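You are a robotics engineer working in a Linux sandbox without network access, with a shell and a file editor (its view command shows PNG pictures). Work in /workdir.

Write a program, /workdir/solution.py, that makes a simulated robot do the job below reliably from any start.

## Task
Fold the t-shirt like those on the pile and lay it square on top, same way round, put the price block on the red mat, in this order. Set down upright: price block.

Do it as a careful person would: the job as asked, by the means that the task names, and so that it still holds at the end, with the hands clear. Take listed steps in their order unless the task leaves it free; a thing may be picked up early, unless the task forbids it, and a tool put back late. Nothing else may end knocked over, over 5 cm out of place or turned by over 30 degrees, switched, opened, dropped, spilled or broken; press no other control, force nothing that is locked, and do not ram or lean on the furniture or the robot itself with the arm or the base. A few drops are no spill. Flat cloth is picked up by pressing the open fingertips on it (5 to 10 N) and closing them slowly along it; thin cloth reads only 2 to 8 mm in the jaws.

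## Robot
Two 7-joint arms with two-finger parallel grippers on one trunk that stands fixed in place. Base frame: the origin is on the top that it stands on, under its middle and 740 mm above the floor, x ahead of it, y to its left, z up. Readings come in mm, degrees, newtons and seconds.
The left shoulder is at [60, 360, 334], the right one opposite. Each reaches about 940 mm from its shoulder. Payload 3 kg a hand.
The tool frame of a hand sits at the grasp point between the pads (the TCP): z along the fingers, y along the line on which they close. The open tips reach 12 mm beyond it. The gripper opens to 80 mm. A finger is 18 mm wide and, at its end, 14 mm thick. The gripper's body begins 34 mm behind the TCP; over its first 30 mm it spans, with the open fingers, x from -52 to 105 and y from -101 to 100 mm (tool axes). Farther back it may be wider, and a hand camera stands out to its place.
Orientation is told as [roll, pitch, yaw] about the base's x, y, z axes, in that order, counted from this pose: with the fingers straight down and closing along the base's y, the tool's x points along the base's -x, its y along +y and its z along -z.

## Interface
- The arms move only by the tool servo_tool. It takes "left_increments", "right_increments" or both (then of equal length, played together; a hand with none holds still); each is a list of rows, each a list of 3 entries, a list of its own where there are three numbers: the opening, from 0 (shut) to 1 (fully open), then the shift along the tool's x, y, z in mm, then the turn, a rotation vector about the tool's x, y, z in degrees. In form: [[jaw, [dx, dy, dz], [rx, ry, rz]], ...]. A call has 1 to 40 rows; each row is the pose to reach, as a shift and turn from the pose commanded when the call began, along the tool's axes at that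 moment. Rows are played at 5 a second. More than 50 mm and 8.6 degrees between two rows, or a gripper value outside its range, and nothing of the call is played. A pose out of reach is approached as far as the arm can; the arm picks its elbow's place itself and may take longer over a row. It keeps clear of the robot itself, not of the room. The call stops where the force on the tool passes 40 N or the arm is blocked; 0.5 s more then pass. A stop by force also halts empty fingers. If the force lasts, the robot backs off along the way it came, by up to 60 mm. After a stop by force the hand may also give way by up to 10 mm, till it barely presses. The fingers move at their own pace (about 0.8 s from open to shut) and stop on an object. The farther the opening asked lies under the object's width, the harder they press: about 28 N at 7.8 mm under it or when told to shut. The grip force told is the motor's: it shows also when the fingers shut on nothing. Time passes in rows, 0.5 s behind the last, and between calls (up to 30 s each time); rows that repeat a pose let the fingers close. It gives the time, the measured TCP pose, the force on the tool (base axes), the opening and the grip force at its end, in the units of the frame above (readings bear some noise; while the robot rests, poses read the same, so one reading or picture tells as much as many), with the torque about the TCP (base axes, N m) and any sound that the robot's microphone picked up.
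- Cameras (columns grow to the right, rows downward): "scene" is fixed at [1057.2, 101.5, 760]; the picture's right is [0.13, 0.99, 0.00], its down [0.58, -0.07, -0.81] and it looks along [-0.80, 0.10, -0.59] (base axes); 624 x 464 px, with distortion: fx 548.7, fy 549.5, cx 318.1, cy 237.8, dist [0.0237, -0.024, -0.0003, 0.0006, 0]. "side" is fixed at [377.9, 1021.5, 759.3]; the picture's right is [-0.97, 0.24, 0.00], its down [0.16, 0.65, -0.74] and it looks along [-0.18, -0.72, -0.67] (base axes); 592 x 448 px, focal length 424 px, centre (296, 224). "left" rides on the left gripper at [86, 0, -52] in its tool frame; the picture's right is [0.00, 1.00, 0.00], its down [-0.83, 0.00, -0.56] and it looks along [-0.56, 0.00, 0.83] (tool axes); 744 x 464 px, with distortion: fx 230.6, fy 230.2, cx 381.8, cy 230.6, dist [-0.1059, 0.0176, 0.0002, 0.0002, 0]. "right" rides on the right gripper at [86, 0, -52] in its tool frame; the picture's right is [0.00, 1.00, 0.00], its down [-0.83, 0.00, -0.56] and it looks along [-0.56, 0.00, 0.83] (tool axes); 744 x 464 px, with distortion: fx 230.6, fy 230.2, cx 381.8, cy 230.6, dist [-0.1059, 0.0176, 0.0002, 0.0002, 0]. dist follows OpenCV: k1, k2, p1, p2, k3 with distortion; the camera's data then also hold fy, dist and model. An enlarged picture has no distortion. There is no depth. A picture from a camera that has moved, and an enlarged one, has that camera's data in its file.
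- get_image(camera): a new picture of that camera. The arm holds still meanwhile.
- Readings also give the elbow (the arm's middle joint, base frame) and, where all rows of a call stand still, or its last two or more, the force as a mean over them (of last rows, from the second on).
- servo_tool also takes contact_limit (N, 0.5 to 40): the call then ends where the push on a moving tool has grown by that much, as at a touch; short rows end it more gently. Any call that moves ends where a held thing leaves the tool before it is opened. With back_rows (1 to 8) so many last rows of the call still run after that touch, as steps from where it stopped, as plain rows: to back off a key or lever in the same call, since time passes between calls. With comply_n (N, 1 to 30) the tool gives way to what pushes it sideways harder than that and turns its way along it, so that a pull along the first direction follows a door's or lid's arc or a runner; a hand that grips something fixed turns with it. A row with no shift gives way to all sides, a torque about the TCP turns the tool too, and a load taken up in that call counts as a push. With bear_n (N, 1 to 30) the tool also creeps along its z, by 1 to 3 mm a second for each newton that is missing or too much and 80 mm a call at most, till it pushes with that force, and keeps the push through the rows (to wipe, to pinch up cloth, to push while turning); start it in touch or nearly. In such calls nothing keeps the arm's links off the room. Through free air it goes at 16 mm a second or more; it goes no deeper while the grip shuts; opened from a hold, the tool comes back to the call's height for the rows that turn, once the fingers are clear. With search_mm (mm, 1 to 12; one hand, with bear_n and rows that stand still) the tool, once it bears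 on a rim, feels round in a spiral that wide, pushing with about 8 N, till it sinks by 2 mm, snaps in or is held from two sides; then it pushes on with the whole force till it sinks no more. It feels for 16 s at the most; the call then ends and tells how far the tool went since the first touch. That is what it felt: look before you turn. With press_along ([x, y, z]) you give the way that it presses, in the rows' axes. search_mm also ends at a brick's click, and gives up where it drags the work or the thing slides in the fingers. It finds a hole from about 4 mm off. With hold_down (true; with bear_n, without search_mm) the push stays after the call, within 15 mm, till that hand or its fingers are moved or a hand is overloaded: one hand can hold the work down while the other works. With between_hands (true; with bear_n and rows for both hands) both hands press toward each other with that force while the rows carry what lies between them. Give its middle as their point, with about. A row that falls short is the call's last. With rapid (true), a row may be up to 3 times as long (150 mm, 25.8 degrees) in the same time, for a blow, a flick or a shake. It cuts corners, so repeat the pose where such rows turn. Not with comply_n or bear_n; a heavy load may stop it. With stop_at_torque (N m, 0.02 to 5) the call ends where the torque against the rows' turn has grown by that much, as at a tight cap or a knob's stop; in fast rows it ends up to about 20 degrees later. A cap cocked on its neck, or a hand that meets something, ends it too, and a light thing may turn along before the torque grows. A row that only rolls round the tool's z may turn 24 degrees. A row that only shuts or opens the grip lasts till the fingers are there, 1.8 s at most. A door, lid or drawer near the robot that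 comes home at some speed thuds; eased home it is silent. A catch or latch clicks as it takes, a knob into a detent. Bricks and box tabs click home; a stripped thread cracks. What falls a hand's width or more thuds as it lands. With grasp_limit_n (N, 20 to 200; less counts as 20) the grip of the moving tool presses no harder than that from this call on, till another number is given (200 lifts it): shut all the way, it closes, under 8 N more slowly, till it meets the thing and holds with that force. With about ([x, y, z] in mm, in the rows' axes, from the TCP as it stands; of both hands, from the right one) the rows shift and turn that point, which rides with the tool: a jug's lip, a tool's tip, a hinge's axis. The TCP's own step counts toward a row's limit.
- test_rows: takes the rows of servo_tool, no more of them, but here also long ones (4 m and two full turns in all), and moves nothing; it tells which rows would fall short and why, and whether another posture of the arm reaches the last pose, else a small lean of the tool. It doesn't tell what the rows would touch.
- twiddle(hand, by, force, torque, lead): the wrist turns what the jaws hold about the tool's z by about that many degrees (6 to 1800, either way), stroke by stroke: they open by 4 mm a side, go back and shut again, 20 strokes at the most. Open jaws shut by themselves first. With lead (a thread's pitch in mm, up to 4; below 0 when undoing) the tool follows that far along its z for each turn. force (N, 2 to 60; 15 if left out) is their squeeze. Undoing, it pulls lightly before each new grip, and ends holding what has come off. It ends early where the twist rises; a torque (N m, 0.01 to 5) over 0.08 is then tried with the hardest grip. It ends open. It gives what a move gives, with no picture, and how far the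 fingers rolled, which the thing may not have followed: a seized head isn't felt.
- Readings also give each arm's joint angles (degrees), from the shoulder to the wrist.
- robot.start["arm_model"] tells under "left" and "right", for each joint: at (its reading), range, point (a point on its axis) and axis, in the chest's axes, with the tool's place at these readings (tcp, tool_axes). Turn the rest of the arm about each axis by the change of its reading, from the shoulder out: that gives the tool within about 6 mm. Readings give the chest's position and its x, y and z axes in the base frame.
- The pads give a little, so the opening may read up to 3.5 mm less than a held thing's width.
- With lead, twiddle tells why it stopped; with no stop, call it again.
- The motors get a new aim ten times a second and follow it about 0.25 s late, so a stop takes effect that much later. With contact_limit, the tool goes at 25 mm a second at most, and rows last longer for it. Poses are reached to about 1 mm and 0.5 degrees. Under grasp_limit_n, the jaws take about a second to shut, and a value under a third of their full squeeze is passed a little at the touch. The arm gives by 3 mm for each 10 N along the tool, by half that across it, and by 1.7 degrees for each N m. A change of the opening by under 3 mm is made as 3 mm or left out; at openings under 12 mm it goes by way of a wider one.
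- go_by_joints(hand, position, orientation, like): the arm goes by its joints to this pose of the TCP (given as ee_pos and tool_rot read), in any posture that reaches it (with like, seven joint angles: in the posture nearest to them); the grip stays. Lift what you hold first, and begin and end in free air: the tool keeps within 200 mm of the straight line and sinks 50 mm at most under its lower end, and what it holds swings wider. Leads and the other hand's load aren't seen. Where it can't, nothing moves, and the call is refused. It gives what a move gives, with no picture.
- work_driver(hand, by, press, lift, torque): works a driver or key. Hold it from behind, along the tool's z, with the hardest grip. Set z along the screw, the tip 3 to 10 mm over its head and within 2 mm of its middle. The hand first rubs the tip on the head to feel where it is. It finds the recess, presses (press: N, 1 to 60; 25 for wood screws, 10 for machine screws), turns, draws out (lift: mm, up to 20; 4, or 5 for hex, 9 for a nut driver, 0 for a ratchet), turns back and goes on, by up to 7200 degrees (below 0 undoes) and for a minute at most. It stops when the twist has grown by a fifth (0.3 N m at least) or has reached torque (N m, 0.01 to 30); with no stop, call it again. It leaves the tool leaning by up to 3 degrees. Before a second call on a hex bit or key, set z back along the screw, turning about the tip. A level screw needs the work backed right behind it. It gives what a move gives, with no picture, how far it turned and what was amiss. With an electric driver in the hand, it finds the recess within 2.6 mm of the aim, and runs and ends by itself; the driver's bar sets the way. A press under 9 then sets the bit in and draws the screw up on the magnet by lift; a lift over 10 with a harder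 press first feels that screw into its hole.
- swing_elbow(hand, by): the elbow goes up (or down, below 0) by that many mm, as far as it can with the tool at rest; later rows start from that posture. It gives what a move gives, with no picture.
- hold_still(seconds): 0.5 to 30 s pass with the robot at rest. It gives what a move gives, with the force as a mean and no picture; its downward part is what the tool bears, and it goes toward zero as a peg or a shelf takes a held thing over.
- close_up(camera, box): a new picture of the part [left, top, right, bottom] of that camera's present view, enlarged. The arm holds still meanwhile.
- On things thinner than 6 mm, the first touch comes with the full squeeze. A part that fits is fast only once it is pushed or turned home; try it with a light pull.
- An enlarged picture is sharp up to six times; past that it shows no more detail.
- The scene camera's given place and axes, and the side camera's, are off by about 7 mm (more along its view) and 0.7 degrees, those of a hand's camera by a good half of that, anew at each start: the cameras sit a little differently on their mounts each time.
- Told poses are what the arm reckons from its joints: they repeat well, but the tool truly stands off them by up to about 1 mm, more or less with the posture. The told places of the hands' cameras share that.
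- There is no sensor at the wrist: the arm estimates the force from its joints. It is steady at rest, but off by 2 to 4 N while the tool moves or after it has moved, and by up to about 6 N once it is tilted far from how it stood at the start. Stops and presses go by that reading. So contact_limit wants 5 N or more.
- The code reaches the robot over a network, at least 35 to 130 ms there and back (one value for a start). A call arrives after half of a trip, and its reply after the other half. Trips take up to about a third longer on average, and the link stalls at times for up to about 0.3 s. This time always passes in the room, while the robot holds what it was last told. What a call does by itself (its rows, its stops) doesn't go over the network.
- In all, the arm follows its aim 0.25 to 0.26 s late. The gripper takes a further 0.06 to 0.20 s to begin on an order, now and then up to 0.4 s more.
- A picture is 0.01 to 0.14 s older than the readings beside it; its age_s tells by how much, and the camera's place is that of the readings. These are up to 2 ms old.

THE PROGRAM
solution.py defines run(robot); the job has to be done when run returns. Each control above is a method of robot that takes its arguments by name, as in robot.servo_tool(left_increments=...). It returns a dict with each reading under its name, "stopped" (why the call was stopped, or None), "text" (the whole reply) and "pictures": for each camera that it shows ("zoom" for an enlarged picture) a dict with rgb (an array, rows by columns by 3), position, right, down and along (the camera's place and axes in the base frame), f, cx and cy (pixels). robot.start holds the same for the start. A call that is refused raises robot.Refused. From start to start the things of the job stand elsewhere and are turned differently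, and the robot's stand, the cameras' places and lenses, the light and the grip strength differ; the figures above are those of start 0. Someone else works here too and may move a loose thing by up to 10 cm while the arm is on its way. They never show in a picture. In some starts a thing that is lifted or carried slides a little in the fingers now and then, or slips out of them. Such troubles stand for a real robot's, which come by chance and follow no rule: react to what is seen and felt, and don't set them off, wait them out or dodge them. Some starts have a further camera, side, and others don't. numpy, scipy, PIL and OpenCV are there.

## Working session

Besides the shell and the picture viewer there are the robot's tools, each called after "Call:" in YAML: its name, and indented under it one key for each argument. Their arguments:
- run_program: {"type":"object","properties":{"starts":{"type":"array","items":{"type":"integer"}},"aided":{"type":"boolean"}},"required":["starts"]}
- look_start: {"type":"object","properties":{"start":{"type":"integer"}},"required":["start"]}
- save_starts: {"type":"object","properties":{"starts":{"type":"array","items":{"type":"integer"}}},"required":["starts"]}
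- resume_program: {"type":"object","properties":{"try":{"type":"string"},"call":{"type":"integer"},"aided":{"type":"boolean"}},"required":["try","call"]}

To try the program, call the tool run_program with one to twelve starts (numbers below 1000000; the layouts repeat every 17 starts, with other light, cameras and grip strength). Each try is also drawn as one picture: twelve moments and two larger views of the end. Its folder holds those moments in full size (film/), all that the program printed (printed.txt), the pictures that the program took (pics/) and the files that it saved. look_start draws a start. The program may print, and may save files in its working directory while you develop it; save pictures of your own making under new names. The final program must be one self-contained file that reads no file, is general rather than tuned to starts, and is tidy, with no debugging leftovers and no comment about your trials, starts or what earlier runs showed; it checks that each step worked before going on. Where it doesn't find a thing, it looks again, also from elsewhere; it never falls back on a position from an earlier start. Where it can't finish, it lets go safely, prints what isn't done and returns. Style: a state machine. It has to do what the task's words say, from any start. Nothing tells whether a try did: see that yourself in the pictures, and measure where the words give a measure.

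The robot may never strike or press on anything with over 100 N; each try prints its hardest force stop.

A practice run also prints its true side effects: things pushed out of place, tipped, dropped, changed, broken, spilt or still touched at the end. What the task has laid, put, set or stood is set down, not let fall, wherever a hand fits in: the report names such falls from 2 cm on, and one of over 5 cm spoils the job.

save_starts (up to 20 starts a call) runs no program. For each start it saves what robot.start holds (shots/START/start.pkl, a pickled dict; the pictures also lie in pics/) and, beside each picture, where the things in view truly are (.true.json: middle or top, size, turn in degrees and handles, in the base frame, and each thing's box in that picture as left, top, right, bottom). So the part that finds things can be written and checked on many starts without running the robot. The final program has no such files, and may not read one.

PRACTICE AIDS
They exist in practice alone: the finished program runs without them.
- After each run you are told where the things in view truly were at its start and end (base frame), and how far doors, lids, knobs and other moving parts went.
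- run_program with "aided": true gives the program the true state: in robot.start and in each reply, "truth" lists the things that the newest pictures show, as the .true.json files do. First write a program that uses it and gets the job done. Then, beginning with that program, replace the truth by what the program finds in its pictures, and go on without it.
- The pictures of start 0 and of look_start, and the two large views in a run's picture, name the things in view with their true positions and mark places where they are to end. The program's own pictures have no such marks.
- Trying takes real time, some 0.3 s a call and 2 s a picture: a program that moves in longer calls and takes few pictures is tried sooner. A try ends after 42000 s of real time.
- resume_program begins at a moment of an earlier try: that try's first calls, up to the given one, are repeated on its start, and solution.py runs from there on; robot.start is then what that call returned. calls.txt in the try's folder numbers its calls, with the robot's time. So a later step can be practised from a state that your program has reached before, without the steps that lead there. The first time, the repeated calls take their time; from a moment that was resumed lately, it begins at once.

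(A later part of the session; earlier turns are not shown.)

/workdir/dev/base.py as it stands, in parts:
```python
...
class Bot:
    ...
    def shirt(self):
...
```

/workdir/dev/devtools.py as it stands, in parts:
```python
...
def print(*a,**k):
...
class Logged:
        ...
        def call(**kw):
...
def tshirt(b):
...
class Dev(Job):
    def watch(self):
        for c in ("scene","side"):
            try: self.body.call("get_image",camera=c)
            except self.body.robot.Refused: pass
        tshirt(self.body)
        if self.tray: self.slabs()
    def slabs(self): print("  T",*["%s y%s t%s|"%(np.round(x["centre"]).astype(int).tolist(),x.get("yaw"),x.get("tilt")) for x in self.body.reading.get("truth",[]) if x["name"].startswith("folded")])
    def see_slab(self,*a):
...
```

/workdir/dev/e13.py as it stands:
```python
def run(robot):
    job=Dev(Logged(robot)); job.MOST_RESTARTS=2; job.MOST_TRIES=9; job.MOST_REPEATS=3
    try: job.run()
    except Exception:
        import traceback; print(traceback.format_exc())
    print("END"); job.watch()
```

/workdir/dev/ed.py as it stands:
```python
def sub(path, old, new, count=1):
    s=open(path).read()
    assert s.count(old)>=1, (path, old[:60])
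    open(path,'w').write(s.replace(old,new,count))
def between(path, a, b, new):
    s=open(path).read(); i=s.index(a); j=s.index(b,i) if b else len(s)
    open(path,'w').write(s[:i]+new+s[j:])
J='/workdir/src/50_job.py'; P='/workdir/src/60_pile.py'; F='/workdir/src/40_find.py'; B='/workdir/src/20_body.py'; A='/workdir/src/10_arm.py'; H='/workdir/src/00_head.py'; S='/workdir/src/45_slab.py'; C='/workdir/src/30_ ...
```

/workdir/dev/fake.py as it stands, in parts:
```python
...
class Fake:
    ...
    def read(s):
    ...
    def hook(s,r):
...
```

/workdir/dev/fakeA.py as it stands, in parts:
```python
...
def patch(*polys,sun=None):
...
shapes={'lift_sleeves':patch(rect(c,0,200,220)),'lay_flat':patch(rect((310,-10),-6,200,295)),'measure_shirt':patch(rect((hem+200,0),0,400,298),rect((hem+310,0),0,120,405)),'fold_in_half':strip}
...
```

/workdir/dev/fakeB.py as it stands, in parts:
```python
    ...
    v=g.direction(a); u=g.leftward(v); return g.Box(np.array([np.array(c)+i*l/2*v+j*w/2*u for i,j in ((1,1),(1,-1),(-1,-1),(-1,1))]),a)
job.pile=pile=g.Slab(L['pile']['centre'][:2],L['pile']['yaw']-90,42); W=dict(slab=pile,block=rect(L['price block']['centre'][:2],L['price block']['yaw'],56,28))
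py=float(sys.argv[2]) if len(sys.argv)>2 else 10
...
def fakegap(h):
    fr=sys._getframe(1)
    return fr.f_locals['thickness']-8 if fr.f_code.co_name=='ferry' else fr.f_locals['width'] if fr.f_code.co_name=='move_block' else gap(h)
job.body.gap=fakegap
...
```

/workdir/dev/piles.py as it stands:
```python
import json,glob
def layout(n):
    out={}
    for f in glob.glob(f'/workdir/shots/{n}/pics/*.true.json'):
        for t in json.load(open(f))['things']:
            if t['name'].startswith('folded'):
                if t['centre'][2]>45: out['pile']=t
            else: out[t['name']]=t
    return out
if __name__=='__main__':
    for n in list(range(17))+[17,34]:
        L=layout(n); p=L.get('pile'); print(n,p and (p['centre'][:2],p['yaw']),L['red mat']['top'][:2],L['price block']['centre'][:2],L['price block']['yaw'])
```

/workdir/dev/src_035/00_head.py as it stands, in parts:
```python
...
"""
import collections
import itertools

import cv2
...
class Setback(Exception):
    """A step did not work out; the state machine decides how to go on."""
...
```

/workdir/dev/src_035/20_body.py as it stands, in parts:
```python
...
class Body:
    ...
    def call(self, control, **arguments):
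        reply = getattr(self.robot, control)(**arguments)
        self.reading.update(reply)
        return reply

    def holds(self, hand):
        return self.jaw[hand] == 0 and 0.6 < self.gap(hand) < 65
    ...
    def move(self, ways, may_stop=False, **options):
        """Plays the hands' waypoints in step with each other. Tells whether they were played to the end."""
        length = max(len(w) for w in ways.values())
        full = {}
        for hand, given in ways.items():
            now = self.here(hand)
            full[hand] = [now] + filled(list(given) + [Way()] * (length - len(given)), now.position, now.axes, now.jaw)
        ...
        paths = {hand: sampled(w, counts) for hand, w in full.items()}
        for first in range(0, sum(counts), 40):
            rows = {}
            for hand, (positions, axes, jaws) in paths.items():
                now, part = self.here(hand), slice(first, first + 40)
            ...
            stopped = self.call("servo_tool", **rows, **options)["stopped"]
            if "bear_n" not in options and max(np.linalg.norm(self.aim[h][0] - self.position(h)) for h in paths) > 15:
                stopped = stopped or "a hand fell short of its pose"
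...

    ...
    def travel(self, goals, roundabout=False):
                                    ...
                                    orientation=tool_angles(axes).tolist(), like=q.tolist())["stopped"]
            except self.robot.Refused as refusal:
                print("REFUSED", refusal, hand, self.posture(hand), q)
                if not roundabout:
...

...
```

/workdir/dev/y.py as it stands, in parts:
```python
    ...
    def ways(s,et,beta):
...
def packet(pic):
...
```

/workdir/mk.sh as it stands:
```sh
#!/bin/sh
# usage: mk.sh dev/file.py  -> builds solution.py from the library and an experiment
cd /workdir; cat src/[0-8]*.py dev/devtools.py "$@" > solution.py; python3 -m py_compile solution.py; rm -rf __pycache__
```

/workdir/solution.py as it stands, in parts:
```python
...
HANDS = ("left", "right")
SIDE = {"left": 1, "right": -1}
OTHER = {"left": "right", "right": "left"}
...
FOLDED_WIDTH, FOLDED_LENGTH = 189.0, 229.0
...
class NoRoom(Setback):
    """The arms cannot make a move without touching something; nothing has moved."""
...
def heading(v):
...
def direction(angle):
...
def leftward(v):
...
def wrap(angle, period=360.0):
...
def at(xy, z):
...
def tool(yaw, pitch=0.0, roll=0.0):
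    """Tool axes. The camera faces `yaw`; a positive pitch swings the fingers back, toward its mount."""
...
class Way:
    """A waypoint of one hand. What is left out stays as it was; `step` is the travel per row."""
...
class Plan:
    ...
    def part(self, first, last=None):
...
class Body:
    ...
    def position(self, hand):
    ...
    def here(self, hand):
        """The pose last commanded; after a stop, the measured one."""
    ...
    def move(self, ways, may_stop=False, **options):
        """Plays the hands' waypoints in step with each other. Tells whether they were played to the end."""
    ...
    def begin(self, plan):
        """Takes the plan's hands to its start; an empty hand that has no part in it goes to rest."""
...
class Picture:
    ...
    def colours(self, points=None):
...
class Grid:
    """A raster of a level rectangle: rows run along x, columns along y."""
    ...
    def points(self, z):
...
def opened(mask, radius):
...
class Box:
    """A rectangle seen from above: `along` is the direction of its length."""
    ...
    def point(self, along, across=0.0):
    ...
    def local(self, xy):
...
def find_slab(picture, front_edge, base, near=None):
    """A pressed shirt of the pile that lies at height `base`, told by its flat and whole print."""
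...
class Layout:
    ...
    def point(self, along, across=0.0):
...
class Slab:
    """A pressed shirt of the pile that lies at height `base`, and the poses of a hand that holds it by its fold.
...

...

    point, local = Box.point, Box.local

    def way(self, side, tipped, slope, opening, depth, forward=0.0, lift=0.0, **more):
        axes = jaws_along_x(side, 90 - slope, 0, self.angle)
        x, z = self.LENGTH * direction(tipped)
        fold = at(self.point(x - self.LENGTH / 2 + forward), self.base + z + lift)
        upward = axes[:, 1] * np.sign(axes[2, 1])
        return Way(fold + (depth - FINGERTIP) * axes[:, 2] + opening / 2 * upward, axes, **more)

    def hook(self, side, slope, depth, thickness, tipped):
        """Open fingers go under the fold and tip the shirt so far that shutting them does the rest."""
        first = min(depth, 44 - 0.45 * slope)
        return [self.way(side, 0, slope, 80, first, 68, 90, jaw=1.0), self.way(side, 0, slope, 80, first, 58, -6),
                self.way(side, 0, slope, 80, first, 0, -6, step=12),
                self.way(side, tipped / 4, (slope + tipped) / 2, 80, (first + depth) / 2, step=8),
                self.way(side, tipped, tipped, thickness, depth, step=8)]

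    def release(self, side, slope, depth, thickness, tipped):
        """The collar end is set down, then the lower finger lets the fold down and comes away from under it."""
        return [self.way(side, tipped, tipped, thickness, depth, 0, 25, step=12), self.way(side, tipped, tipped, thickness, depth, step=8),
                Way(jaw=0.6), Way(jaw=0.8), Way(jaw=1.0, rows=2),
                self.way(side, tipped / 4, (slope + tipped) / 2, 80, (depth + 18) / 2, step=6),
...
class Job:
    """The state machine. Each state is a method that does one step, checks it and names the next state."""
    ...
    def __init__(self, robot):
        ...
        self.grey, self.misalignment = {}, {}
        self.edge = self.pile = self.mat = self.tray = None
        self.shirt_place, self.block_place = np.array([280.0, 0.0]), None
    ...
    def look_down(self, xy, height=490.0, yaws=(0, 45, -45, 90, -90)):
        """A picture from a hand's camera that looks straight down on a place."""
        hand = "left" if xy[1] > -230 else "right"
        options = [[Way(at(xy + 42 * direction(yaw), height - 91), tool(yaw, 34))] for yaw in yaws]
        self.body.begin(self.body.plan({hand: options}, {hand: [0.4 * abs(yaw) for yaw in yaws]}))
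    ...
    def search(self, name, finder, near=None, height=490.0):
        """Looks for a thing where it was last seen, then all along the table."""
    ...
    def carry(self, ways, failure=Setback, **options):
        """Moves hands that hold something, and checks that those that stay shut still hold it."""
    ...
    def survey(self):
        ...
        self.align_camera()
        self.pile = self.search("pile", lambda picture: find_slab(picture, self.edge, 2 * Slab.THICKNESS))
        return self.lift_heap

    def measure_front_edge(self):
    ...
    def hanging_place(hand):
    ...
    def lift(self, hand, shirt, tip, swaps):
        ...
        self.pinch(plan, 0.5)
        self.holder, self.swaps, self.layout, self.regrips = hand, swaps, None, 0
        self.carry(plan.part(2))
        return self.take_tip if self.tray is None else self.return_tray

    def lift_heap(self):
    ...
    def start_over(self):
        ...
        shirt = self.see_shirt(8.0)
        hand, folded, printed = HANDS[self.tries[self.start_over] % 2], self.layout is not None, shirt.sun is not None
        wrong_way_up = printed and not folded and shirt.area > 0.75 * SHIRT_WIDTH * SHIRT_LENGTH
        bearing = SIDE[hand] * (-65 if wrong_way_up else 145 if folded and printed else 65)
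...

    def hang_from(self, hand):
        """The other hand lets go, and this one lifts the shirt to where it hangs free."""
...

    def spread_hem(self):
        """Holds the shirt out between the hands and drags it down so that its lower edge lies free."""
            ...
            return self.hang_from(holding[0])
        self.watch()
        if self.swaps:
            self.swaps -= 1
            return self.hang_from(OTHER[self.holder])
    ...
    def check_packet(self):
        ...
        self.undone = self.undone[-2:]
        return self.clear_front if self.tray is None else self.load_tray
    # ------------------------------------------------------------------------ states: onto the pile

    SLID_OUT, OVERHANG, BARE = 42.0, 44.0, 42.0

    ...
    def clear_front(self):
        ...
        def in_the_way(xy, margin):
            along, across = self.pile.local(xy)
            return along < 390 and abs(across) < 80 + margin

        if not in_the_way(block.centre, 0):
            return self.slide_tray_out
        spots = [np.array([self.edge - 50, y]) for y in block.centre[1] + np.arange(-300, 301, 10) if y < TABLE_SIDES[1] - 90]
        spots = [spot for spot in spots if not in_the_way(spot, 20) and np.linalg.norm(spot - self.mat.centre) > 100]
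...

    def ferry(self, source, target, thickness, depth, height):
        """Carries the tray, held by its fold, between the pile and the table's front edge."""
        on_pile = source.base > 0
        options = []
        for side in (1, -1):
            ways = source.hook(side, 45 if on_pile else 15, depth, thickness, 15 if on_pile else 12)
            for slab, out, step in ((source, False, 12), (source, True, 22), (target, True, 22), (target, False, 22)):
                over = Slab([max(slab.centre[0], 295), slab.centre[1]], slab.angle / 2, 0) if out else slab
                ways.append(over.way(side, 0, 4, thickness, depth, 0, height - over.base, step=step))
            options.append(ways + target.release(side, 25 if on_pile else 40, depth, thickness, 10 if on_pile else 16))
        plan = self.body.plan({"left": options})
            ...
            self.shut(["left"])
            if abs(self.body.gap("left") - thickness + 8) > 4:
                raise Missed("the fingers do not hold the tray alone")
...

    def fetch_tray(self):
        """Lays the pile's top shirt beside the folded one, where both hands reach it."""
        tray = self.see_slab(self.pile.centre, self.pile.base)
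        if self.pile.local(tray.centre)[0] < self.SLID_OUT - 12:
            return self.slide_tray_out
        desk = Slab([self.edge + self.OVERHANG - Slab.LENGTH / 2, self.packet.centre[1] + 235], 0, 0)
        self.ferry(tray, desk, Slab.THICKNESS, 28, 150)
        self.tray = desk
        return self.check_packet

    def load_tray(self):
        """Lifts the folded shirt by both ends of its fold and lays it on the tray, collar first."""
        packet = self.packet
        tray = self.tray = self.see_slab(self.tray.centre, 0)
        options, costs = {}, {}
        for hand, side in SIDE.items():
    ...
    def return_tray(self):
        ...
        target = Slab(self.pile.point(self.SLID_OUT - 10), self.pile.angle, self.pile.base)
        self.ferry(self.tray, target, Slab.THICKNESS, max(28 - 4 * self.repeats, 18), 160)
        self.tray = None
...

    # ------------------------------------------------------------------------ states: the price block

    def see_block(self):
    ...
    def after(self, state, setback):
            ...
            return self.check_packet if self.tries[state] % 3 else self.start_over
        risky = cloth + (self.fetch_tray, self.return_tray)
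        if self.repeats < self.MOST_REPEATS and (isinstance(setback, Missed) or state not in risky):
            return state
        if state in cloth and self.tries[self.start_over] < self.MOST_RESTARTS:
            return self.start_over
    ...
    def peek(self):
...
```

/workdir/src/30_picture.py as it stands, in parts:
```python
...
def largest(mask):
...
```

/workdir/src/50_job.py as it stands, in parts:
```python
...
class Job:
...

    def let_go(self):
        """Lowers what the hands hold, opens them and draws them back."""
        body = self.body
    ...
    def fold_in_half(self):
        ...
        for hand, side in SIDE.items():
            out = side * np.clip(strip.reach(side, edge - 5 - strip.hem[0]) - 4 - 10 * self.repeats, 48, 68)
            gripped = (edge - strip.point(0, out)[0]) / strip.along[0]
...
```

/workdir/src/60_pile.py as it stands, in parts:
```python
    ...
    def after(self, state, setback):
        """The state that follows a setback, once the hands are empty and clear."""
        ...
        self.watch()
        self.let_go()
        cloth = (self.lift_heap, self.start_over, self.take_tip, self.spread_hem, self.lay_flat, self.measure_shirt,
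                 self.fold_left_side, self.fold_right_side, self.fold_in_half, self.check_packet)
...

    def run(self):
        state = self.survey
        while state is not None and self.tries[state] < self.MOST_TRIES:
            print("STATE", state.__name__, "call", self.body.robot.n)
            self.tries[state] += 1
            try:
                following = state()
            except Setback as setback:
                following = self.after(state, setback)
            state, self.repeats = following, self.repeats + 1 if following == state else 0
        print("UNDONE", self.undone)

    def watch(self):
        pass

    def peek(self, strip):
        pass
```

```bash
cd /workdir/dev && python3 - <<'EOF'
from ed import *
sub(J,"strip.hem[0]) - 4 - 10 * self.repeats, 48, 68)","strip.hem[0]) - 7 - 8 * self.repeats, 48, 68)")
sub(J,"self.edge = self.pile = self.mat = self.tray = None","self.edge = self.pile = self.home = self.mat = self.tray = None")
sub(J,'''        hand = "left" if xy[1] > -230 else "right"
''','''        if self.holder == "right":
            xy = np.maximum(xy, [-np.inf, -220.0])
        hand = "left" if xy[1] > -230 else "right"
''')
sub(J,'''        self.pile = self.search("pile", lambda picture: find_slab(picture, self.edge, 2 * Slab.THICKNESS))
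        return self.lift_heap
''','''        self.pile = self.home = self.search("pile", lambda picture: find_slab(picture, self.edge, 2 * Slab.THICKNESS))
        return self.clear_front if self.home.is_in_the_middle() else self.lift_heap
''')
sub(J,'''        self.holder, self.swaps, self.layout, self.regrips = hand, swaps, None, 0
        self.carry(plan.part(2))
        return self.take_tip if self.tray is None else self.return_tray
''','''        self.holder, self.swaps, self.regrips = hand, swaps, 0
        self.layout = self.packet = None
        self.carry(plan.part(2))
        return self.make_room() or self.take_tip

    def make_room(self):
        """The state that clears the middle of the table, if anything lies there."""
        if self.tray is not None and self.tray.is_in_the_middle():
            return self.fetch_tray if self.home.is_in_the_middle() else self.return_tray
        return self.shove_pile_aside if self.pile.is_in_the_middle() else None
''')
sub(J,'''        hand, folded, printed = HANDS[self.tries[self.start_over] % 2], self.layout is not None, shirt.sun is not None
''','''        hand = "right" if self.make_room() else HANDS[self.tries[self.start_over] % 2]
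        folded, printed = self.layout is not None, shirt.sun is not None
''')
between(J,"    def hang_from(","    def spread_hem",'''    def hang_at(self, place):
        axes, twists = self.body.here(self.holder).axes, (0, 40, -40, 80, -80)
        options = [[Way(place, tool(heading(axes[:, 1]) - 90 + twist))] for twist in twists]
        self.carry(self.body.plan({self.holder: options}, {self.holder: 0.1 * np.abs(twists)}, placed=[self.holder]).ways)

    def hang_from(self, hand):
        """The other hand lets go, and this one lifts the shirt to where it hangs free."""
        free, self.holder = OTHER[hand], hand
        self.body.move({free: [Way(jaw=1.0, rows=3), Way(self.body.position(free) + [0, 70 * SIDE[free], 40])]})
        self.hang_at(self.hanging_place(hand))
        return self.take_tip

''')
sub(J,"        return self.clear_front if self.tray is None else self.load_tray","""        if self.tray is None:
            return self.clear_front
        return self.load_tray if self.tray.is_in_the_middle() else self.fetch_tray
""")
sub(S,'''    point, local = Box.point, Box.local
''','''    point, local = Box.point, Box.local

    def is_in_the_middle(self):
        """Whether it lies where the t-shirt is spread out."""
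        return abs(self.centre[1]) < 380

    def shoved_to(self, goal):
        """The side (as a turn from `along`) toward which it is pushed, and its poses on a curve that leads to a goal."""
        side, path = 90 * round(heading(self.local(goal.centre)) / 90), [self]
        while len(path) < 50:
            now = path[-1]
            ahead, gap = direction(now.angle + side), goal.centre - now.centre
            left = gap @ ahead
            if left < 7:
                break
            bend = (6 * (gap @ leftward(ahead)) / left - 2 * np.radians(wrap(goal.angle - now.angle))) / left
            bend = np.clip(bend, -1 / 160, 1 / 160) * (left > 60)
            path.append(Slab(now.centre + 14 * ahead, now.angle + np.degrees(14 * bend), self.base))
        return side, path
''')
sub(P,'''            return along < 390 and abs(across) < 80 + margin
''','''            return along < 390 and abs(across) < 80 + margin or self.home.is_in_the_middle() and xy[1] < self.ASIDE + 140 + margin
''')
sub(P,"np.arange(-300, 301, 10)","np.arange(-300, 701, 10)")
sub(P,"SLID_OUT, OVERHANG, BARE = 42.0, 44.0, 42.0","SLID_OUT, OVERHANG, BARE, ASIDE = 42.0, 44.0, 42.0, 460.0")
sub(P,'''        on_pile = source.base > 0
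        options = []
''','''        hooking, releasing = (45, 15) if source.base else (15, 12), (40, 16) if target.base else (25, 10)
        options = []
''')
sub(P,"source.hook(side, 45 if on_pile else 15, depth, thickness, 15 if on_pile else 12)","source.hook(side, depth, *hooking)")
sub(P,"target.release(side, 25 if on_pile else 40, depth, thickness, 10 if on_pile else 16)","target.release(side, depth, *releasing)")
sub(P,"def ferry(self, source, target, thickness, depth, height):","def ferry(self, source, target, depth, height):")
sub(P,"over.way(side, 0, 4, thickness, depth,","over.way(side, 0, 4, Slab.THICKNESS, depth,")
sub(P,'''self.body.gap("left") - thickness + 8''','''self.body.gap("left") - Slab.THICKNESS + 8''')
sub(P,"self.ferry(self.tray, target, Slab.THICKNESS, max(","self.ferry(self.tray, target, max(")
sub(S,"def hook(self, side, slope, depth, thickness, tipped):","def hook(self, side, depth, slope, tipped):")
sub(S,"def release(self, side, slope, depth, thickness, tipped):","def release(self, side, depth, slope, tipped):")
sub(S,"self.way(side, tipped, tipped, thickness, depth, step=8)]","self.way(side, tipped, tipped, self.THICKNESS, depth, step=8)]")
sub(S,"""        return [self.way(side, tipped, tipped, thickness, depth, 0, 25, step=12), self.way(side, tipped, tipped, thickness, depth, step=8),
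""","""        return [self.way(side, tipped, tipped, self.THICKNESS, depth, 0, 25, step=12),
                self.way(side, tipped, tipped, self.THICKNESS, depth, step=8),
""")
between(P,"    def fetch_tray(","    def load_tray",'''    def fetch_tray(self):
        """Lays the pile's top shirt at the front edge: beside the folded one, or well aside while there is none."""
        last = self.tray or self.pile
        tray = self.see_slab(last.centre, last.base)
        if self.tray is None and self.pile.local(tray.centre)[0] < self.SLID_OUT - 12:
            return self.slide_tray_out
        y = self.ASIDE if self.packet is None else self.packet.centre[1] + 235
        desk = Slab([self.edge + self.OVERHANG - Slab.LENGTH / 2, y], 0, 0)
        self.ferry(tray, desk, 28, 150)
        self.tray = desk
        if self.packet is not None:
            return self.check_packet
        return self.lift_heap if self.holder is None else self.take_tip

''')
sub(P,'''        self.watch()
        return self.return_tray
''','''        self.watch()
        return self.shove_pile_home if self.home.is_in_the_middle() else self.return_tray
''')
sub(P,'''    # ------------------------------------------------------------------------ states: the price block
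''','''    # ------------------------------------------------------------------------ states: a pile in the middle of the table

    def see_rest_of_pile(self):
        rest = self.see_slab(self.pile.centre, Slab.THICKNESS)
        self.pile = Slab(rest.centre, rest.angle, self.home.base)

    def shove(self, goal):
        """Pushes what is left of the pile toward a pose with two open fingers, as far as one hand reaches."""
        side, path = self.pile.shoved_to(goal)
        behind = 8 + (FOLDED_WIDTH if side % 180 else Slab.LENGTH) / 2

        def way(slab, gap, z, flip, **more):
            return Way(at(slab.centre - (behind + gap) * direction(slab.angle + side), z), tool(slab.angle + side + flip), **more)

        for count, hand in itertools.product(range(len(path), 1, -2), [hand for hand in HANDS if hand != self.holder]):
            last = path[count - 1]
            options = [[way(path[0], 16, 110, flip, jaw=1.0), way(path[0], 16, 19, flip, step=20)]
                       + [way(slab, -5, 19, flip, step=10) for slab in path[:count]]
                       + [way(last, 10, 19, flip), way(last, 14, 130, flip)] for flip in (0, 180)]
            try:
                plan = self.body.plan({hand: options}, {hand: [0, 10]})
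            except NoRoom:
                continue
            if plan.clearance > 0:
                self.body.begin(plan)
                self.body.move({hand: [Way(jaw=1.0, rows=3)]})
                self.body.move(plan.ways)
                self.pile = last
                return True
        return False

    def shove_pile_aside(self):
        """Pushes the pile to the right, while the right hand holds the t-shirt out of the way."""
        if not self.repeats:
            self.hang_at(np.array([400.0, -570.0, 640.0]))
        self.see_rest_of_pile()
        if not self.pile.is_in_the_middle():
            self.body.rest("left")
            self.hang_at(self.hanging_place("right"))
            return self.take_tip
        if not self.shove(Slab([self.edge - 100, -430], 0, 0)):
            raise NoRoom("the pile cannot be pushed aside")
        return self.shove_pile_aside

    def shove_pile_home(self):
        self.see_rest_of_pile()
        away = np.linalg.norm(self.pile.centre - self.home.centre)
        if away > 20 + 2 * self.repeats and self.shove(self.home):
            return self.shove_pile_home
        if away > 45:
            self.undone.append("put the pile back where it stood")
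        return self.return_tray

    # ------------------------------------------------------------------------ states: the price block
''')
sub(P,'''        risky = cloth + (self.fetch_tray, self.return_tray)
''','''        risky = cloth + (self.fetch_tray, self.return_tray)
        if state == self.shove_pile_aside:
            return self.start_over if self.tries[self.start_over] < self.MOST_RESTARTS else None
''')
# logging of the overhang
sub('devtools.py',"    def slabs(self)",'''    def peek(self,strip):
        p=self.look_down(np.array([self.edge+230.0,strip.point(360)[1]]),300.0)
        g=Grid((self.edge-40,self.edge+120),strip.point(360)[1]+np.array([-130,130]),1.0); m=largest(opened(p.colours(g.points(0)).cloth,2))
        far=np.where(m,g.xy[...,0],0).max(0)-self.edge
        print("overhang",far[50:211:20],"max",far.max(),"median",np.median(far[60:200])); tshirt(self.body)
    def slabs(self)''')
EOF
cat > fakeD.py <<'EOF'
"""layout 9 with made-up sightings"""
from fake import *
from piles import layout
import time
G={}; exec(open('/workdir/solution.py').read(),G); G['print']=lambda *a:print('   ',*[x for x in a if isinstance(x,(str,int,dict))]) if a[0]=='PLAN' and (a[2]>-1 or a[1]!='shove') else 0; g=type('g',(),G)
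n=9; L=layout(n); os.chdir('/tmp'); edge=L['red mat']['top'][0]+85
f=Fake(G,n); f.room.front_edge=edge; job=g.Job(f); job.edge=job.body.room.front_edge=edge
def rect(c,a,l,w):
    v=g.direction(a); u=g.leftward(v); return g.Box(np.array([np.array(c)+i*l/2*v+j*w/2*u for i,j in ((1,1),(1,-1),(-1,-1),(-1,1))]),a)
job.pile=job.home=pile=g.Slab(L['pile']['centre'][:2],L['pile']['yaw']-90,42); W=dict(slab=pile,block=rect(L['price block']['centre'][:2],L['price block']['yaw'],56,28))
rng=np.random.default_rng(int(sys.argv[1])); sd=float(sys.argv[2])
def fs(p,e,base,near=None):
    if base==21: s=g.Slab(job.pile.centre+sd*rng.normal(size=2),job.pile.angle+sd/3*rng.normal(),21); print('      pile',s.centre.round(),round(s.angle)); return s
    return W['slab'] if base else g.Slab(near-[3,0],0,0)
G['find_slab']=fs
G['find_block']=lambda *a:W['block']; G['find_mat']=lambda *a:rect(L['red mat']['top'][:2],90,100,70)
pk=rect((edge+27-109,5),4,218,172); pk.sun=np.array([10,2]); pk.sun_to_fold=99; pk.sides=np.array([-80,80]); job.mat=G['find_mat']()
def check_packet(): return job.load_tray if job.tray.is_in_the_middle() else job.fetch_tray
def lift_heap():
    b=job.body; b.begin(b.plan({'right':[[g.Way(job.hanging_place('right'),g.tool(-30))]]})); b.move({'right':[g.Way(jaw=0)]}); job.holder='right'; return job.make_room()
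def take_tip(): job.holder=None; job.body.move({'right':[g.Way(jaw=1)]}); job.packet=pk; return job.check_packet
job.check_packet=check_packet; job.lift_heap=lift_heap; job.take_tip=take_tip
offs=iter([[-42,0],[-44,3],[8,0]]); job.shirt_offset=lambda s:np.array(next(offs))
gap=job.body.gap
def fakegap(h):
    fr=sys._getframe(1)
    return 13 if fr.f_code.co_name=='ferry' else fr.f_locals['width'] if fr.f_code.co_name=='move_block' else gap(h)
job.body.gap=fakegap
mb=job.move_block
def move_block(b,goal,l): print('    block ->',goal.round()); mb(b,goal,l); W['block']=rect(goal,90,56,28)
job.move_block=move_block
state=job.clear_front
try:
  while state:
    name=state.__name__; t=time.time(); nx=state(); print(name,'%.1fs'%(time.time()-t)); job.repeats=job.repeats+1 if nx==state else 0; state=nx
    if name=='slide_tray_out': W['slab']=g.Slab(pile.point(42),pile.angle,42)
except g.Setback as e: print('    SETBACK',state.__name__,e)
print(job.undone)
EOF
cd .. && ./mk.sh dev/e13.py && cd dev && python3 fakeD.py 0 0 | cut -c1-170
```

```text
    block -> [432. 624.]
    PLAN move_block 35 {'l': 22}
clear_front 1.8s
clear_front 0.1s
    PLAN slide_tray_out 6 {'l': 5} l.joint4=5@[86, 81, 121]
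     !! clearance {'left': 6, 'between': 138}
     !! clearance {'left': 6, 'between': 241}
     !! clearance {'left': 6, 'between': 233}
slide_tray_out 0.3s
slide_tray_out 0.0s
    PLAN ferry 35 {'l': 0}
fetch_tray 0.1s
    PLAN lift_heap 35 {'r': 0}
lift_heap 0.0s
    PLAN hang_at 35 {'r': 0}
      pile [219.  36.] -19
    SETBACK shove_pile_aside the pile cannot be pushed aside
['fold the t-shirt', 'lay it square on the pile', 'put the price block on the red mat']
```

```bash
cd /workdir/dev && sed "s/and (a\[2\]>-1 or a\[1\]!='shove')//" fakeD.py > /tmp/fd.py && cp /tmp/fd.py fd_tmp.py && python3 fd_tmp.py 0 0 | grep "shove" | cut -c1-170 | awk 'NR%3==1'; rm fd_tmp.py
```

```text
    PLAN shove -69 {'l': 0} l.joint4=0@[269, 135, 119]
    PLAN shove -69 {'l': 0} l.joint4=0@[269, 135, 119]
    PLAN shove -69 {'l': 0} l.joint4=0@[269, 135, 119]
    PLAN shove -69 {'l': 0} l.joint4=0@[269, 135, 119]
    PLAN shove -69 {'l': 0} l.joint4=0@[269, 135, 119]
    PLAN shove -70 {'l': 0} l.joint4=0@[264, 138, 116]
    SETBACK shove_pile_aside the pile cannot be pushed aside
```

```bash
cd /workdir/dev && python3 - <<'EOF'
from ed import *
between(P,"        def way(slab, gap, z, flip, **more):","            except NoRoom:",'''        def ways(stretch, offset, flip):
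            def way(slab, gap, z, **more):
                ahead = direction(slab.angle + side)
                xy = slab.centre - (behind + gap) * ahead + offset * leftward(ahead)
                return Way(at(xy, z), tool(slab.angle + side + flip), **more)
            ready, done = way(stretch[0], 12, 19, step=20), way(stretch[-1], 10, 19)
            return ([Way(ready.position + [35, 0, 80], ready.axes), ready] + [way(slab, -5, 19, step=10) for slab in stretch]
                    + [done, Way(done.position + [30, 0, 90])])

        choices = list(itertools.product((0, 14, -14), (0, 180)))
        for count, hand in itertools.product(range(len(path), 1, -2), [hand for hand in HANDS if hand != self.holder]):
            try:
                plan = self.body.plan({hand: [ways(path[:count], *choice) for choice in choices]},
                                      {hand: [abs(offset) + flip / 18 for offset, flip in choices]})
''')
sub(P,"self.pile = last","self.pile = path[count - 1]")
EOF
cd .. && ./mk.sh dev/e13.py && cd dev && python3 fakeD.py 0 0 | cut -c1-170 | tail -n +13; for k in 1 2 3; do python3 fakeD.py $k 10 | grep "pile \[\|SETB\|^\[\|PLAN shove" | tr '\n' ' ' | sed 's/  */ /g'; echo; done
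```

```text
    PLAN lift_heap 35 {'r': 0}
lift_heap 0.0s
    PLAN hang_at 35 {'r': 0}
      pile [219.  36.] -19
    PLAN shove 7 {'l': 0} l.joint4=7@[279, 144, 72]
     !! clearance {'left': 9, 'between': 275}
     !! clearance {'left': 9, 'between': 353}
     !! clearance {'left': 7, 'between': 111}
shove_pile_aside 0.2s
      pile [ 386. -423.] 11
    PLAN hang_at 35 {'r': 0}
shove_pile_aside 0.1s
take_tip 0.0s
check_packet 0.0s
    PLAN ferry 35 {'l': 0}
fetch_tray 0.1s
check_packet 0.0s
    PLAN load_tray 22 {'l': 25, 'r': 3} between=21@[437, 80, 161]
load_tray 3.3s
      pile [ 386. -423.] 11
    PLAN shove 20 {'r': 0}
shove_pile_home 0.4s
      pile [211.  38.] -3
shove_pile_home 0.1s
    PLAN ferry 35 {'l': 1}
return_tray 0.1s
    PLAN push_tray_home 35 {'l': 0}
push_tray_home 0.1s
    PLAN square_shirt 35 {'l': 0}
square_shirt 0.1s
square_shirt 0.0s
    block -> [397. 115.]
    PLAN move_block 35 {'l': 112}
put_block 1.8s
put_block 0.1s
['fold the t-shirt']
 pile [222. 44.] -18 PLAN shove 5 {'l': 0} l.joint4=4@[280, 153, 72] pile [ 375. -423.] 13 pile [ 370. -417.] 14 PLAN shove 15 {'r': 0} pile [214. 36.] -2 ['fold the t-shirt'] 
 pile [221. 31.] -20 PLAN shove 11 {'l': 0} l.joint4=11@[272, 138, 45] pile [ 364. -409.] 18 pile [ 361. -401.] 18 PLAN shove 19 {'r': 0} pile [207. 50.] -7 ['fold the t-shirt'] 
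 pile [239. 10.] -18 PLAN shove 22 {'l': 0} pile [ 383. -433.] 12 pile [ 363. -435.] 9 PLAN shove 22 {'r': 0} pile [244. 38.] -5 PLAN shove 35 {'l': 0} pile [214. 34.] -9 ['fold the t-shirt'] 
```

```bash
cd /workdir/dev && python3 - <<'EOF'
from ed import *
between(P,"        def ways(stretch, offset, flip):","    def shove_pile_aside",'''        def way(slab, gap, offset=0, flip=0):
            ahead = direction(slab.angle + side)
            xy = slab.centre - (behind + gap) * ahead + offset * leftward(ahead)
            return Way(at(xy, 19), tool(slab.angle + side + flip), step=20 if gap > 0 else 10)

        choices = list(itertools.product((0, 14, -14), (0, 180)))
        for count, hand in itertools.product(range(len(path), 1, -2), [hand for hand in HANDS if hand != self.holder]):
            options = [[way(path[0], 12, *choice)] + [way(slab, -5, *choice) for slab in path[:count]] for choice in choices]
            options = [[Way(ways[0].position + [35, 0, 80], ways[0].axes)] + ways for ways in options]
            with contextlib.suppress(NoRoom):
                plan = body.plan({hand: options}, {hand: [abs(offset) + flip / 18 for offset, flip in choices]})
                if plan.clearance > 0:
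                    break
        else:
            return False
        body.begin(plan)
        body.move({hand: [Way(jaw=1.0, rows=3)]})
        body.move(plan.ways, may_stop=True)
        self.pile = min(path, key=lambda slab: np.linalg.norm(way(slab, -5).position - body.position(hand)))
        clear = body.position(hand) - at(15 * direction(self.pile.angle + side), 0)
        body.move({hand: [Way(clear), Way(clear + [30, 0, 90])]})
        return True

''')
sub(P,"        side, path = self.pile.shoved_to(goal)\n","        body, (side, path) = self.body, self.pile.shoved_to(goal)\n")
sub(H,"import collections\n","import collections\nimport contextlib\n")
sub(B,'''        reply = getattr(self.robot, control)(**arguments)
''','''        try:
            reply = getattr(self.robot, control)(**arguments)
        except self.robot.Refused as refusal:
            raise NoRoom("the robot refused a call: %s" % refusal) from None
''')
between(B,"            rows = {}\n",'''            if "bear_n" not in options and''','''            rows, part = {}, slice(first, first + 40)
            for hand, (positions, axes, jaws) in paths.items():
                now = self.here(hand)
                shifts = (positions[part] - now.position) @ now.axes
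                turns = Rotation.from_matrix(now.axes.T @ axes[part]).as_rotvec(degrees=True)
                rows[hand + "_increments"] = [[float(j), s.tolist(), t.tolist()]
                                              for j, s, t in zip(jaws[part], shifts, turns)]
            stopped = self.call("servo_tool", **rows, **options)["stopped"]
            for hand, (positions, axes, jaws) in paths.items():
                self.aim[hand], self.jaw[hand] = (positions[part][-1], axes[part][-1]), jaws[part][-1]
''')
sub(B,"except self.robot.Refused as refusal:\n                print","except NoRoom as refusal:\n                print")
sub('devtools.py',"except self.body.robot.Refused: pass","except NoRoom: pass")
between(P,"    def run(self):","    def watch",'''    def run(self):
        state = self.survey
        while state is not None and self.tries[state] < self.MOST_TRIES:
            print("STATE", state.__name__, "call", self.body.robot.n)
            self.tries[state] += 1
            try:
                following = state()
            except (Setback, ValueError, IndexError) as setback:  # the latter two: an outline that cannot be measured
                self.explain(setback)
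                following = self.after(state, setback)
            state, self.repeats = following, self.repeats + 1 if following == state else 0
        self.let_go()
        print("UNDONE", self.undone)

    def explain(self, setback):
        pass

''')
sub(J,'''    def let_go(self):
''','''    @contextlib.suppress_dummy
    def let_go(self):
'''.replace("    @contextlib.suppress_dummy\n",""))
sub(P,'''        self.watch()
        self.let_go()
        cloth =''','''        self.watch()
        with contextlib.suppress(Setback):
            self.let_go()
        cloth =''')
sub(P,'''        self.let_go()
        print("UNDONE"''','''        with contextlib.suppress(Setback):
            self.let_go()
        print("UNDONE"''')
sub('devtools.py',"    def slabs(self)",'''    def explain(self,e):
        import traceback
        if not isinstance(e,Setback): print("CRASH",traceback.format_exc())
    def slabs(self)''')
EOF
cat > e23.py <<'EOF'
class Forced(Dev):
    """In three layouts, a restart is forced once, and the try ends when the shirt is flat again."""
    def when(self):
        for p,s in (((64,597),"check_packet"),((167,654),"fold_in_half"),((130,586),"fold_left_side")):
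            if np.linalg.norm(self.home.centre-p)<14: return s
    def force(self,name):
        if self.when()==name and not self.tries[self.start_over]: raise Setback("FORCED")
    def check_packet(self): n=super().check_packet(); self.force("check_packet"); return n
    def fold_in_half(self): self.force("fold_in_half"); return super().fold_in_half()
    def fold_left_side(self):
        if self.when() and self.tries[self.start_over]: return None
        self.force("fold_left_side"); return super().fold_left_side()
def run(robot):
    job=Forced(Logged(robot)); job.MOST_RESTARTS=2; job.MOST_TRIES=14; job.MOST_REPEATS=3
    try: job.run()
    except Exception:
        import traceback; print(traceback.format_exc())
    print("END"); job.watch()
EOF
cd .. && ./mk.sh dev/e23.py && cd dev && python3 fakeD.py 0 0 | cut -c1-170 | tail -n +15 | grep -v "^[a-z]"; sed -i "s/^job.pile=pile=/job.pile=job.home=pile=/; s/fr.f_locals\['thickness'\]-8/13/; s/def check_packet(): return job.load_tray/def check_packet(): return job.load_tray/" fakeB.py; for n in 0 1 2 3 4 5 7 8 13 16; do python3 fakeB.py $n | cut -c1-120 | tr '\n' ' ' | sed 's/  */ /g'; echo; done; cat fakeC.py | head -30; cat fakeA.py | head -40
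```

```text
    PLAN hang_at 35 {'r': 0}
      pile [219.  36.] -19
    PLAN shove 7 {'l': 0} l.joint4=7@[279, 144, 72]
     !! clearance {'left': 9, 'between': 275}
     !! clearance {'left': 9, 'between': 353}
     !! clearance {'left': 7, 'between': 111}
      pile [ 386. -423.] 11
    PLAN hang_at 35 {'r': 0}
    PLAN ferry 35 {'l': 0}
    PLAN load_tray 22 {'l': 25, 'r': 3} between=21@[437, 80, 161]
      pile [ 386. -423.] 11
    PLAN shove 33 {'r': 0}
     !! clearance {'right': 7, 'between': 177}
     !! clearance {'right': 7, 'between': 177}
      pile [211.  38.] -3
    PLAN ferry 35 {'l': 1}
    PLAN push_tray_home 35 {'l': 0}
    PLAN square_shirt 35 {'l': 0}
    block -> [397. 115.]
    PLAN move_block 35 {'l': 112}
['fold the t-shirt']
LAYOUT 0 block -> [382. 743.] PLAN square_shirt 30 {'l': 22} block -> [347. 515.] 
LAYOUT 1 PLAN square_shirt 8 {'l': 1} l.joint4=7@[250, 567, 94] !! clearance {'left': 9, 'between': 454} !! clearance {'left': 8, 'between': 454} !! clearance {'left': 7, 'between': 454} !! clearance {'left': 7, 'between': 454} !! clearance {'left': 7, 'between': 454} !! clearance {'left': 7, 'between': 454} !! clearance {'left': 9, 'between': 454} block -> [347. 565.] PLAN move_block 9 {'l': 31} 
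LAYOUT 2 PLAN square_shirt 35 {'l': 22} block -> [347. 565.] 
LAYOUT 3 block -> [382. 465.] PLAN square_shirt 28 {'l': 0} block -> [347. 565.] 
LAYOUT 4 PLAN square_shirt 21 {'l': 22} block -> [347. 515.] 
LAYOUT 5 PLAN square_shirt 13 {'l': 1} l.joint4=12@[232, 595, 94] block -> [397. 565.] 
LAYOUT 7 PLAN square_shirt 28 {'l': 22} block -> [397. 515.] PLAN move_block 12 {'l': 76} l.joint7=11@[326, 577, 139] 
LAYOUT 8 block -> [432. 640.] PLAN square_shirt 26 {'l': 6} block -> [397. 465.] 
LAYOUT 13 !! clearance {'left': 7, 'between': 229} PLAN square_shirt 27 {'l': 18} block -> [397. 515.] 
LAYOUT 16 PLAN square_shirt 31 {'l': 22} block -> [397. 465.] 
"""fakeC.py: take_sleeves on the recorded diagonal outlines, and the lift from the recorded heaps"""
from fake import *
import pickle
G={}; exec(open('/workdir/solution.py').read(),G); G['print']=lambda *a:print('   ',*a) if a[0] in('PLAN','REFUSED') else 0; g=type('g',(),G)
def patch(o,m): return g.Patch(g.Grid((o[0],o[0]+2*m.shape[0]-1),(o[1],o[1]+2*m.shape[1]-1)),m)
os.chdir('/tmp')
def new(edge):
    f=Fake(G,1); f.room.front_edge=edge; job=g.Job(f); job.edge=job.body.room.front_edge=edge; return job
if sys.argv[1]=='d':
  for d,o,m,e in pickle.load(open('/workdir/dev/dragged_masks.pkl','rb'))[::int(sys.argv[2])]:
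    s=patch(o,m); near=g.NearEdge(s)
    if not near.is_shoulder: continue
    job=new(e); print(d[-11:],near.corners)
    try: job.take_sleeves(s,near.corners)(); print('    span',job.span)
    except g.Setback as x: print('   SETBACK',x)
else:
  for d,(e,o,m,c,r) in pickle.load(open('/tmp/heaps.pkl','rb')).items():
    if '032' not in d: continue
    job=new(e); s=patch(o,m); job.see_shirt=lambda *a:s; print(d[-11:])
    try: job.lift_heap()
    except g.Setback as x: print('   SETBACK',x)
"""fakeA.py N EDGE: runs the cloth states with made-up sightings, to check the kinematics"""
from fake import *
from piles import layout
G={}; exec(open('/workdir/solution.py').read(),G); G['print']=lambda *a:print('   ',*a) if a[0]=='PLAN' else 0; g=type('g',(),G)
n=int(sys.argv[1]); edge=float(sys.argv[2]); L=layout(n or 17); os.chdir('/tmp')
f=Fake(G,n); f.room.front_edge=edge; job=g.Job(f); job.edge=job.body.room.front_edge=edge
def rect(c,a,l,w):
    v=g.direction(a); u=g.leftward(v); return np.array([np.array(c)+i*l/2*v+j*w/2*u for i,j in ((1,1),(1,-1),(-1,-1),(-1,1))])
def patch(*polys,sun=None):
    grid=g.Grid((0,600),(-650,400)); m=np.zeros(grid.xy.shape[:2],np.uint8)
    for p in polys: g.cv2.fillPoly(m,[((p-grid.origin)/2)[:,::-1].astype(np.int32)],1)
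    p=g.Patch(grid,m>0); p.sun=sun; return p
job.pile=g.Slab(L['pile']['centre'][:2],L['pile']['yaw']-90,42)
t=L['yellow t-shirt']; c=np.array(t['centre'][:2]); s3=np.array(t['own_corners'][3][:2]); o=g.unit(s3-c)
ref=g.heading(o); G['find_sleeves']=lambda *a:[(c+132*g.direction(ref+3),g.direction(ref+3)),(c+114*g.direction(ref-149),g.direction(ref-153))]
def tips(p,h):
    s=g.SIDE[g.OTHER[job.holder]]; return [h+[-30,-30*s,-430],h+[40,-60*s,-420]] if len(p)==3 and not job.__dict__.pop('spun',0) else [h+[20,45*s,-430],h+[-40,20*s,-420]]
G['find_hanging_tips']=tips
sp=job.spin
def spin(*a): job.spun=1; sp(*a)
job.spin=spin
hem=edge-338-30
strip=patch(rect((hem+205,0),0,410,176)); packet=patch(rect((edge+22-109,0),0,218,180),sun=1)
shapes={'lift_sleeves':patch(rect(c,0,200,220)),'lay_flat':patch(rect((310,-10),-6,200,295)),'measure_shirt':patch(rect((hem+200,0),0,400,298),rect((hem+310,0),0,120,405)),'fold_in_half':strip}
def go(state,stop):
    while state!=stop:
        G['find_shirt']=lambda *a,k=state.__name__:shapes[k]
        job.tries[state]+=1; state=state()
go(job.lift_sleeves,job.check_packet)
for shapes['start_over'] in (strip,packet):
    print('restart'); job.layout=1; G['find_hanging_tips']=lambda p,h:[t-[0,0,85] for t in tips(p,h)]; go(job.start_over,job.lay_flat)
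```

```bash
cd /workdir/dev && python3 - <<'EOF'
s=open('fakeA.py').read()
s=s.replace("job.pile=g.Slab","job.pile=job.home=g.Slab").replace("'lift_sleeves'","'lift_heap'").replace("job.lift_sleeves","job.lift_heap").replace("patch(rect(c,0,200,220))","patch(rect(c,0,200,220),rect(c+[0,100],0,50,120))")
s=s.replace("return [h+[-30,-30*s,-430],h+[40,-60*s,-420]] if len(p)==3 and not job.__dict__.pop('spun',0) else [h+[20,45*s,-430],h+[-40,20*s,-420]]","return [h+[-30,-30*s,-380],h+[40,-60*s,-370]] if len(p)==3 and not job.__dict__.pop('spun',0) else [h+[20,45*s,-380],h+[-40,20*s,-370]]")
s=s.replace("t-[0,0,85]","t-[0,0,120]").replace("hem=edge-338-30","hem=edge-360; job.peek=lambda s:job.look_down(np.array([edge+230,0]),300.0)")
s=s.replace("job.layout=1;","job.layout=1; job.repeats=int(shapes['start_over'] is packet);")
open('fakeA.py','w').write(s)
EOF
python3 fakeA.py 1 432 2>&1 | cut -c1-110 | grep -v "PLAN .* 3[0-9] " | tail -50; python3 fakeA.py 5 482 2>&1 | cut -c1-110 | grep -v "PLAN .* [123][0-9] " | head -20
```

```text
    PLAN see_tips 24 {'l': 0}
    PLAN see_tips 24 {'l': 0}
    PLAN lay_flat 3 {'l': 0, 'r': 3} l.joint4=4@[243, 121, 64] r.joint4=6@[99, -135, 44]
     !! clearance {'left': 5, 'between': 133}
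     !! clearance {'left': 9, 'right': 20, 'between': 76}
     !! clearance {'left': 9, 'right': 21, 'between': 80}
     !! clearance {'left': 6, 'right': 7, 'between': 71}
    PLAN fold_side 22 {'r': 16, 'l': 4}
    PLAN fold_side 20 {'l': 16, 'r': 12}
restart
    PLAN see_tips 24 {'l': 0}
    PLAN see_tips 27 {'l': 0}
    PLAN spread_hem 27 {'l': 8, 'r': 2}
    PLAN see_tips 24 {'r': 0}
    PLAN see_tips 27 {'r': 0}
    PLAN spread_hem 27 {'l': 0, 'r': 5}
    PLAN see_tips 24 {'l': 0}
    PLAN see_tips 27 {'l': 0}
    PLAN spread_hem 27 {'l': 8, 'r': 0}
restart
    PLAN see_tips 24 {'r': 0}
    PLAN see_tips 27 {'r': 0}
    PLAN spread_hem 26 {'l': 1, 'r': 4}
    PLAN see_tips 24 {'l': 0}
    PLAN see_tips 27 {'l': 0}
    PLAN spread_hem 26 {'l': 7, 'r': 0}
    PLAN see_tips 24 {'r': 0}
    PLAN see_tips 27 {'r': 0}
    PLAN spread_hem 26 {'l': 0, 'r': 4}
restart
restart
```

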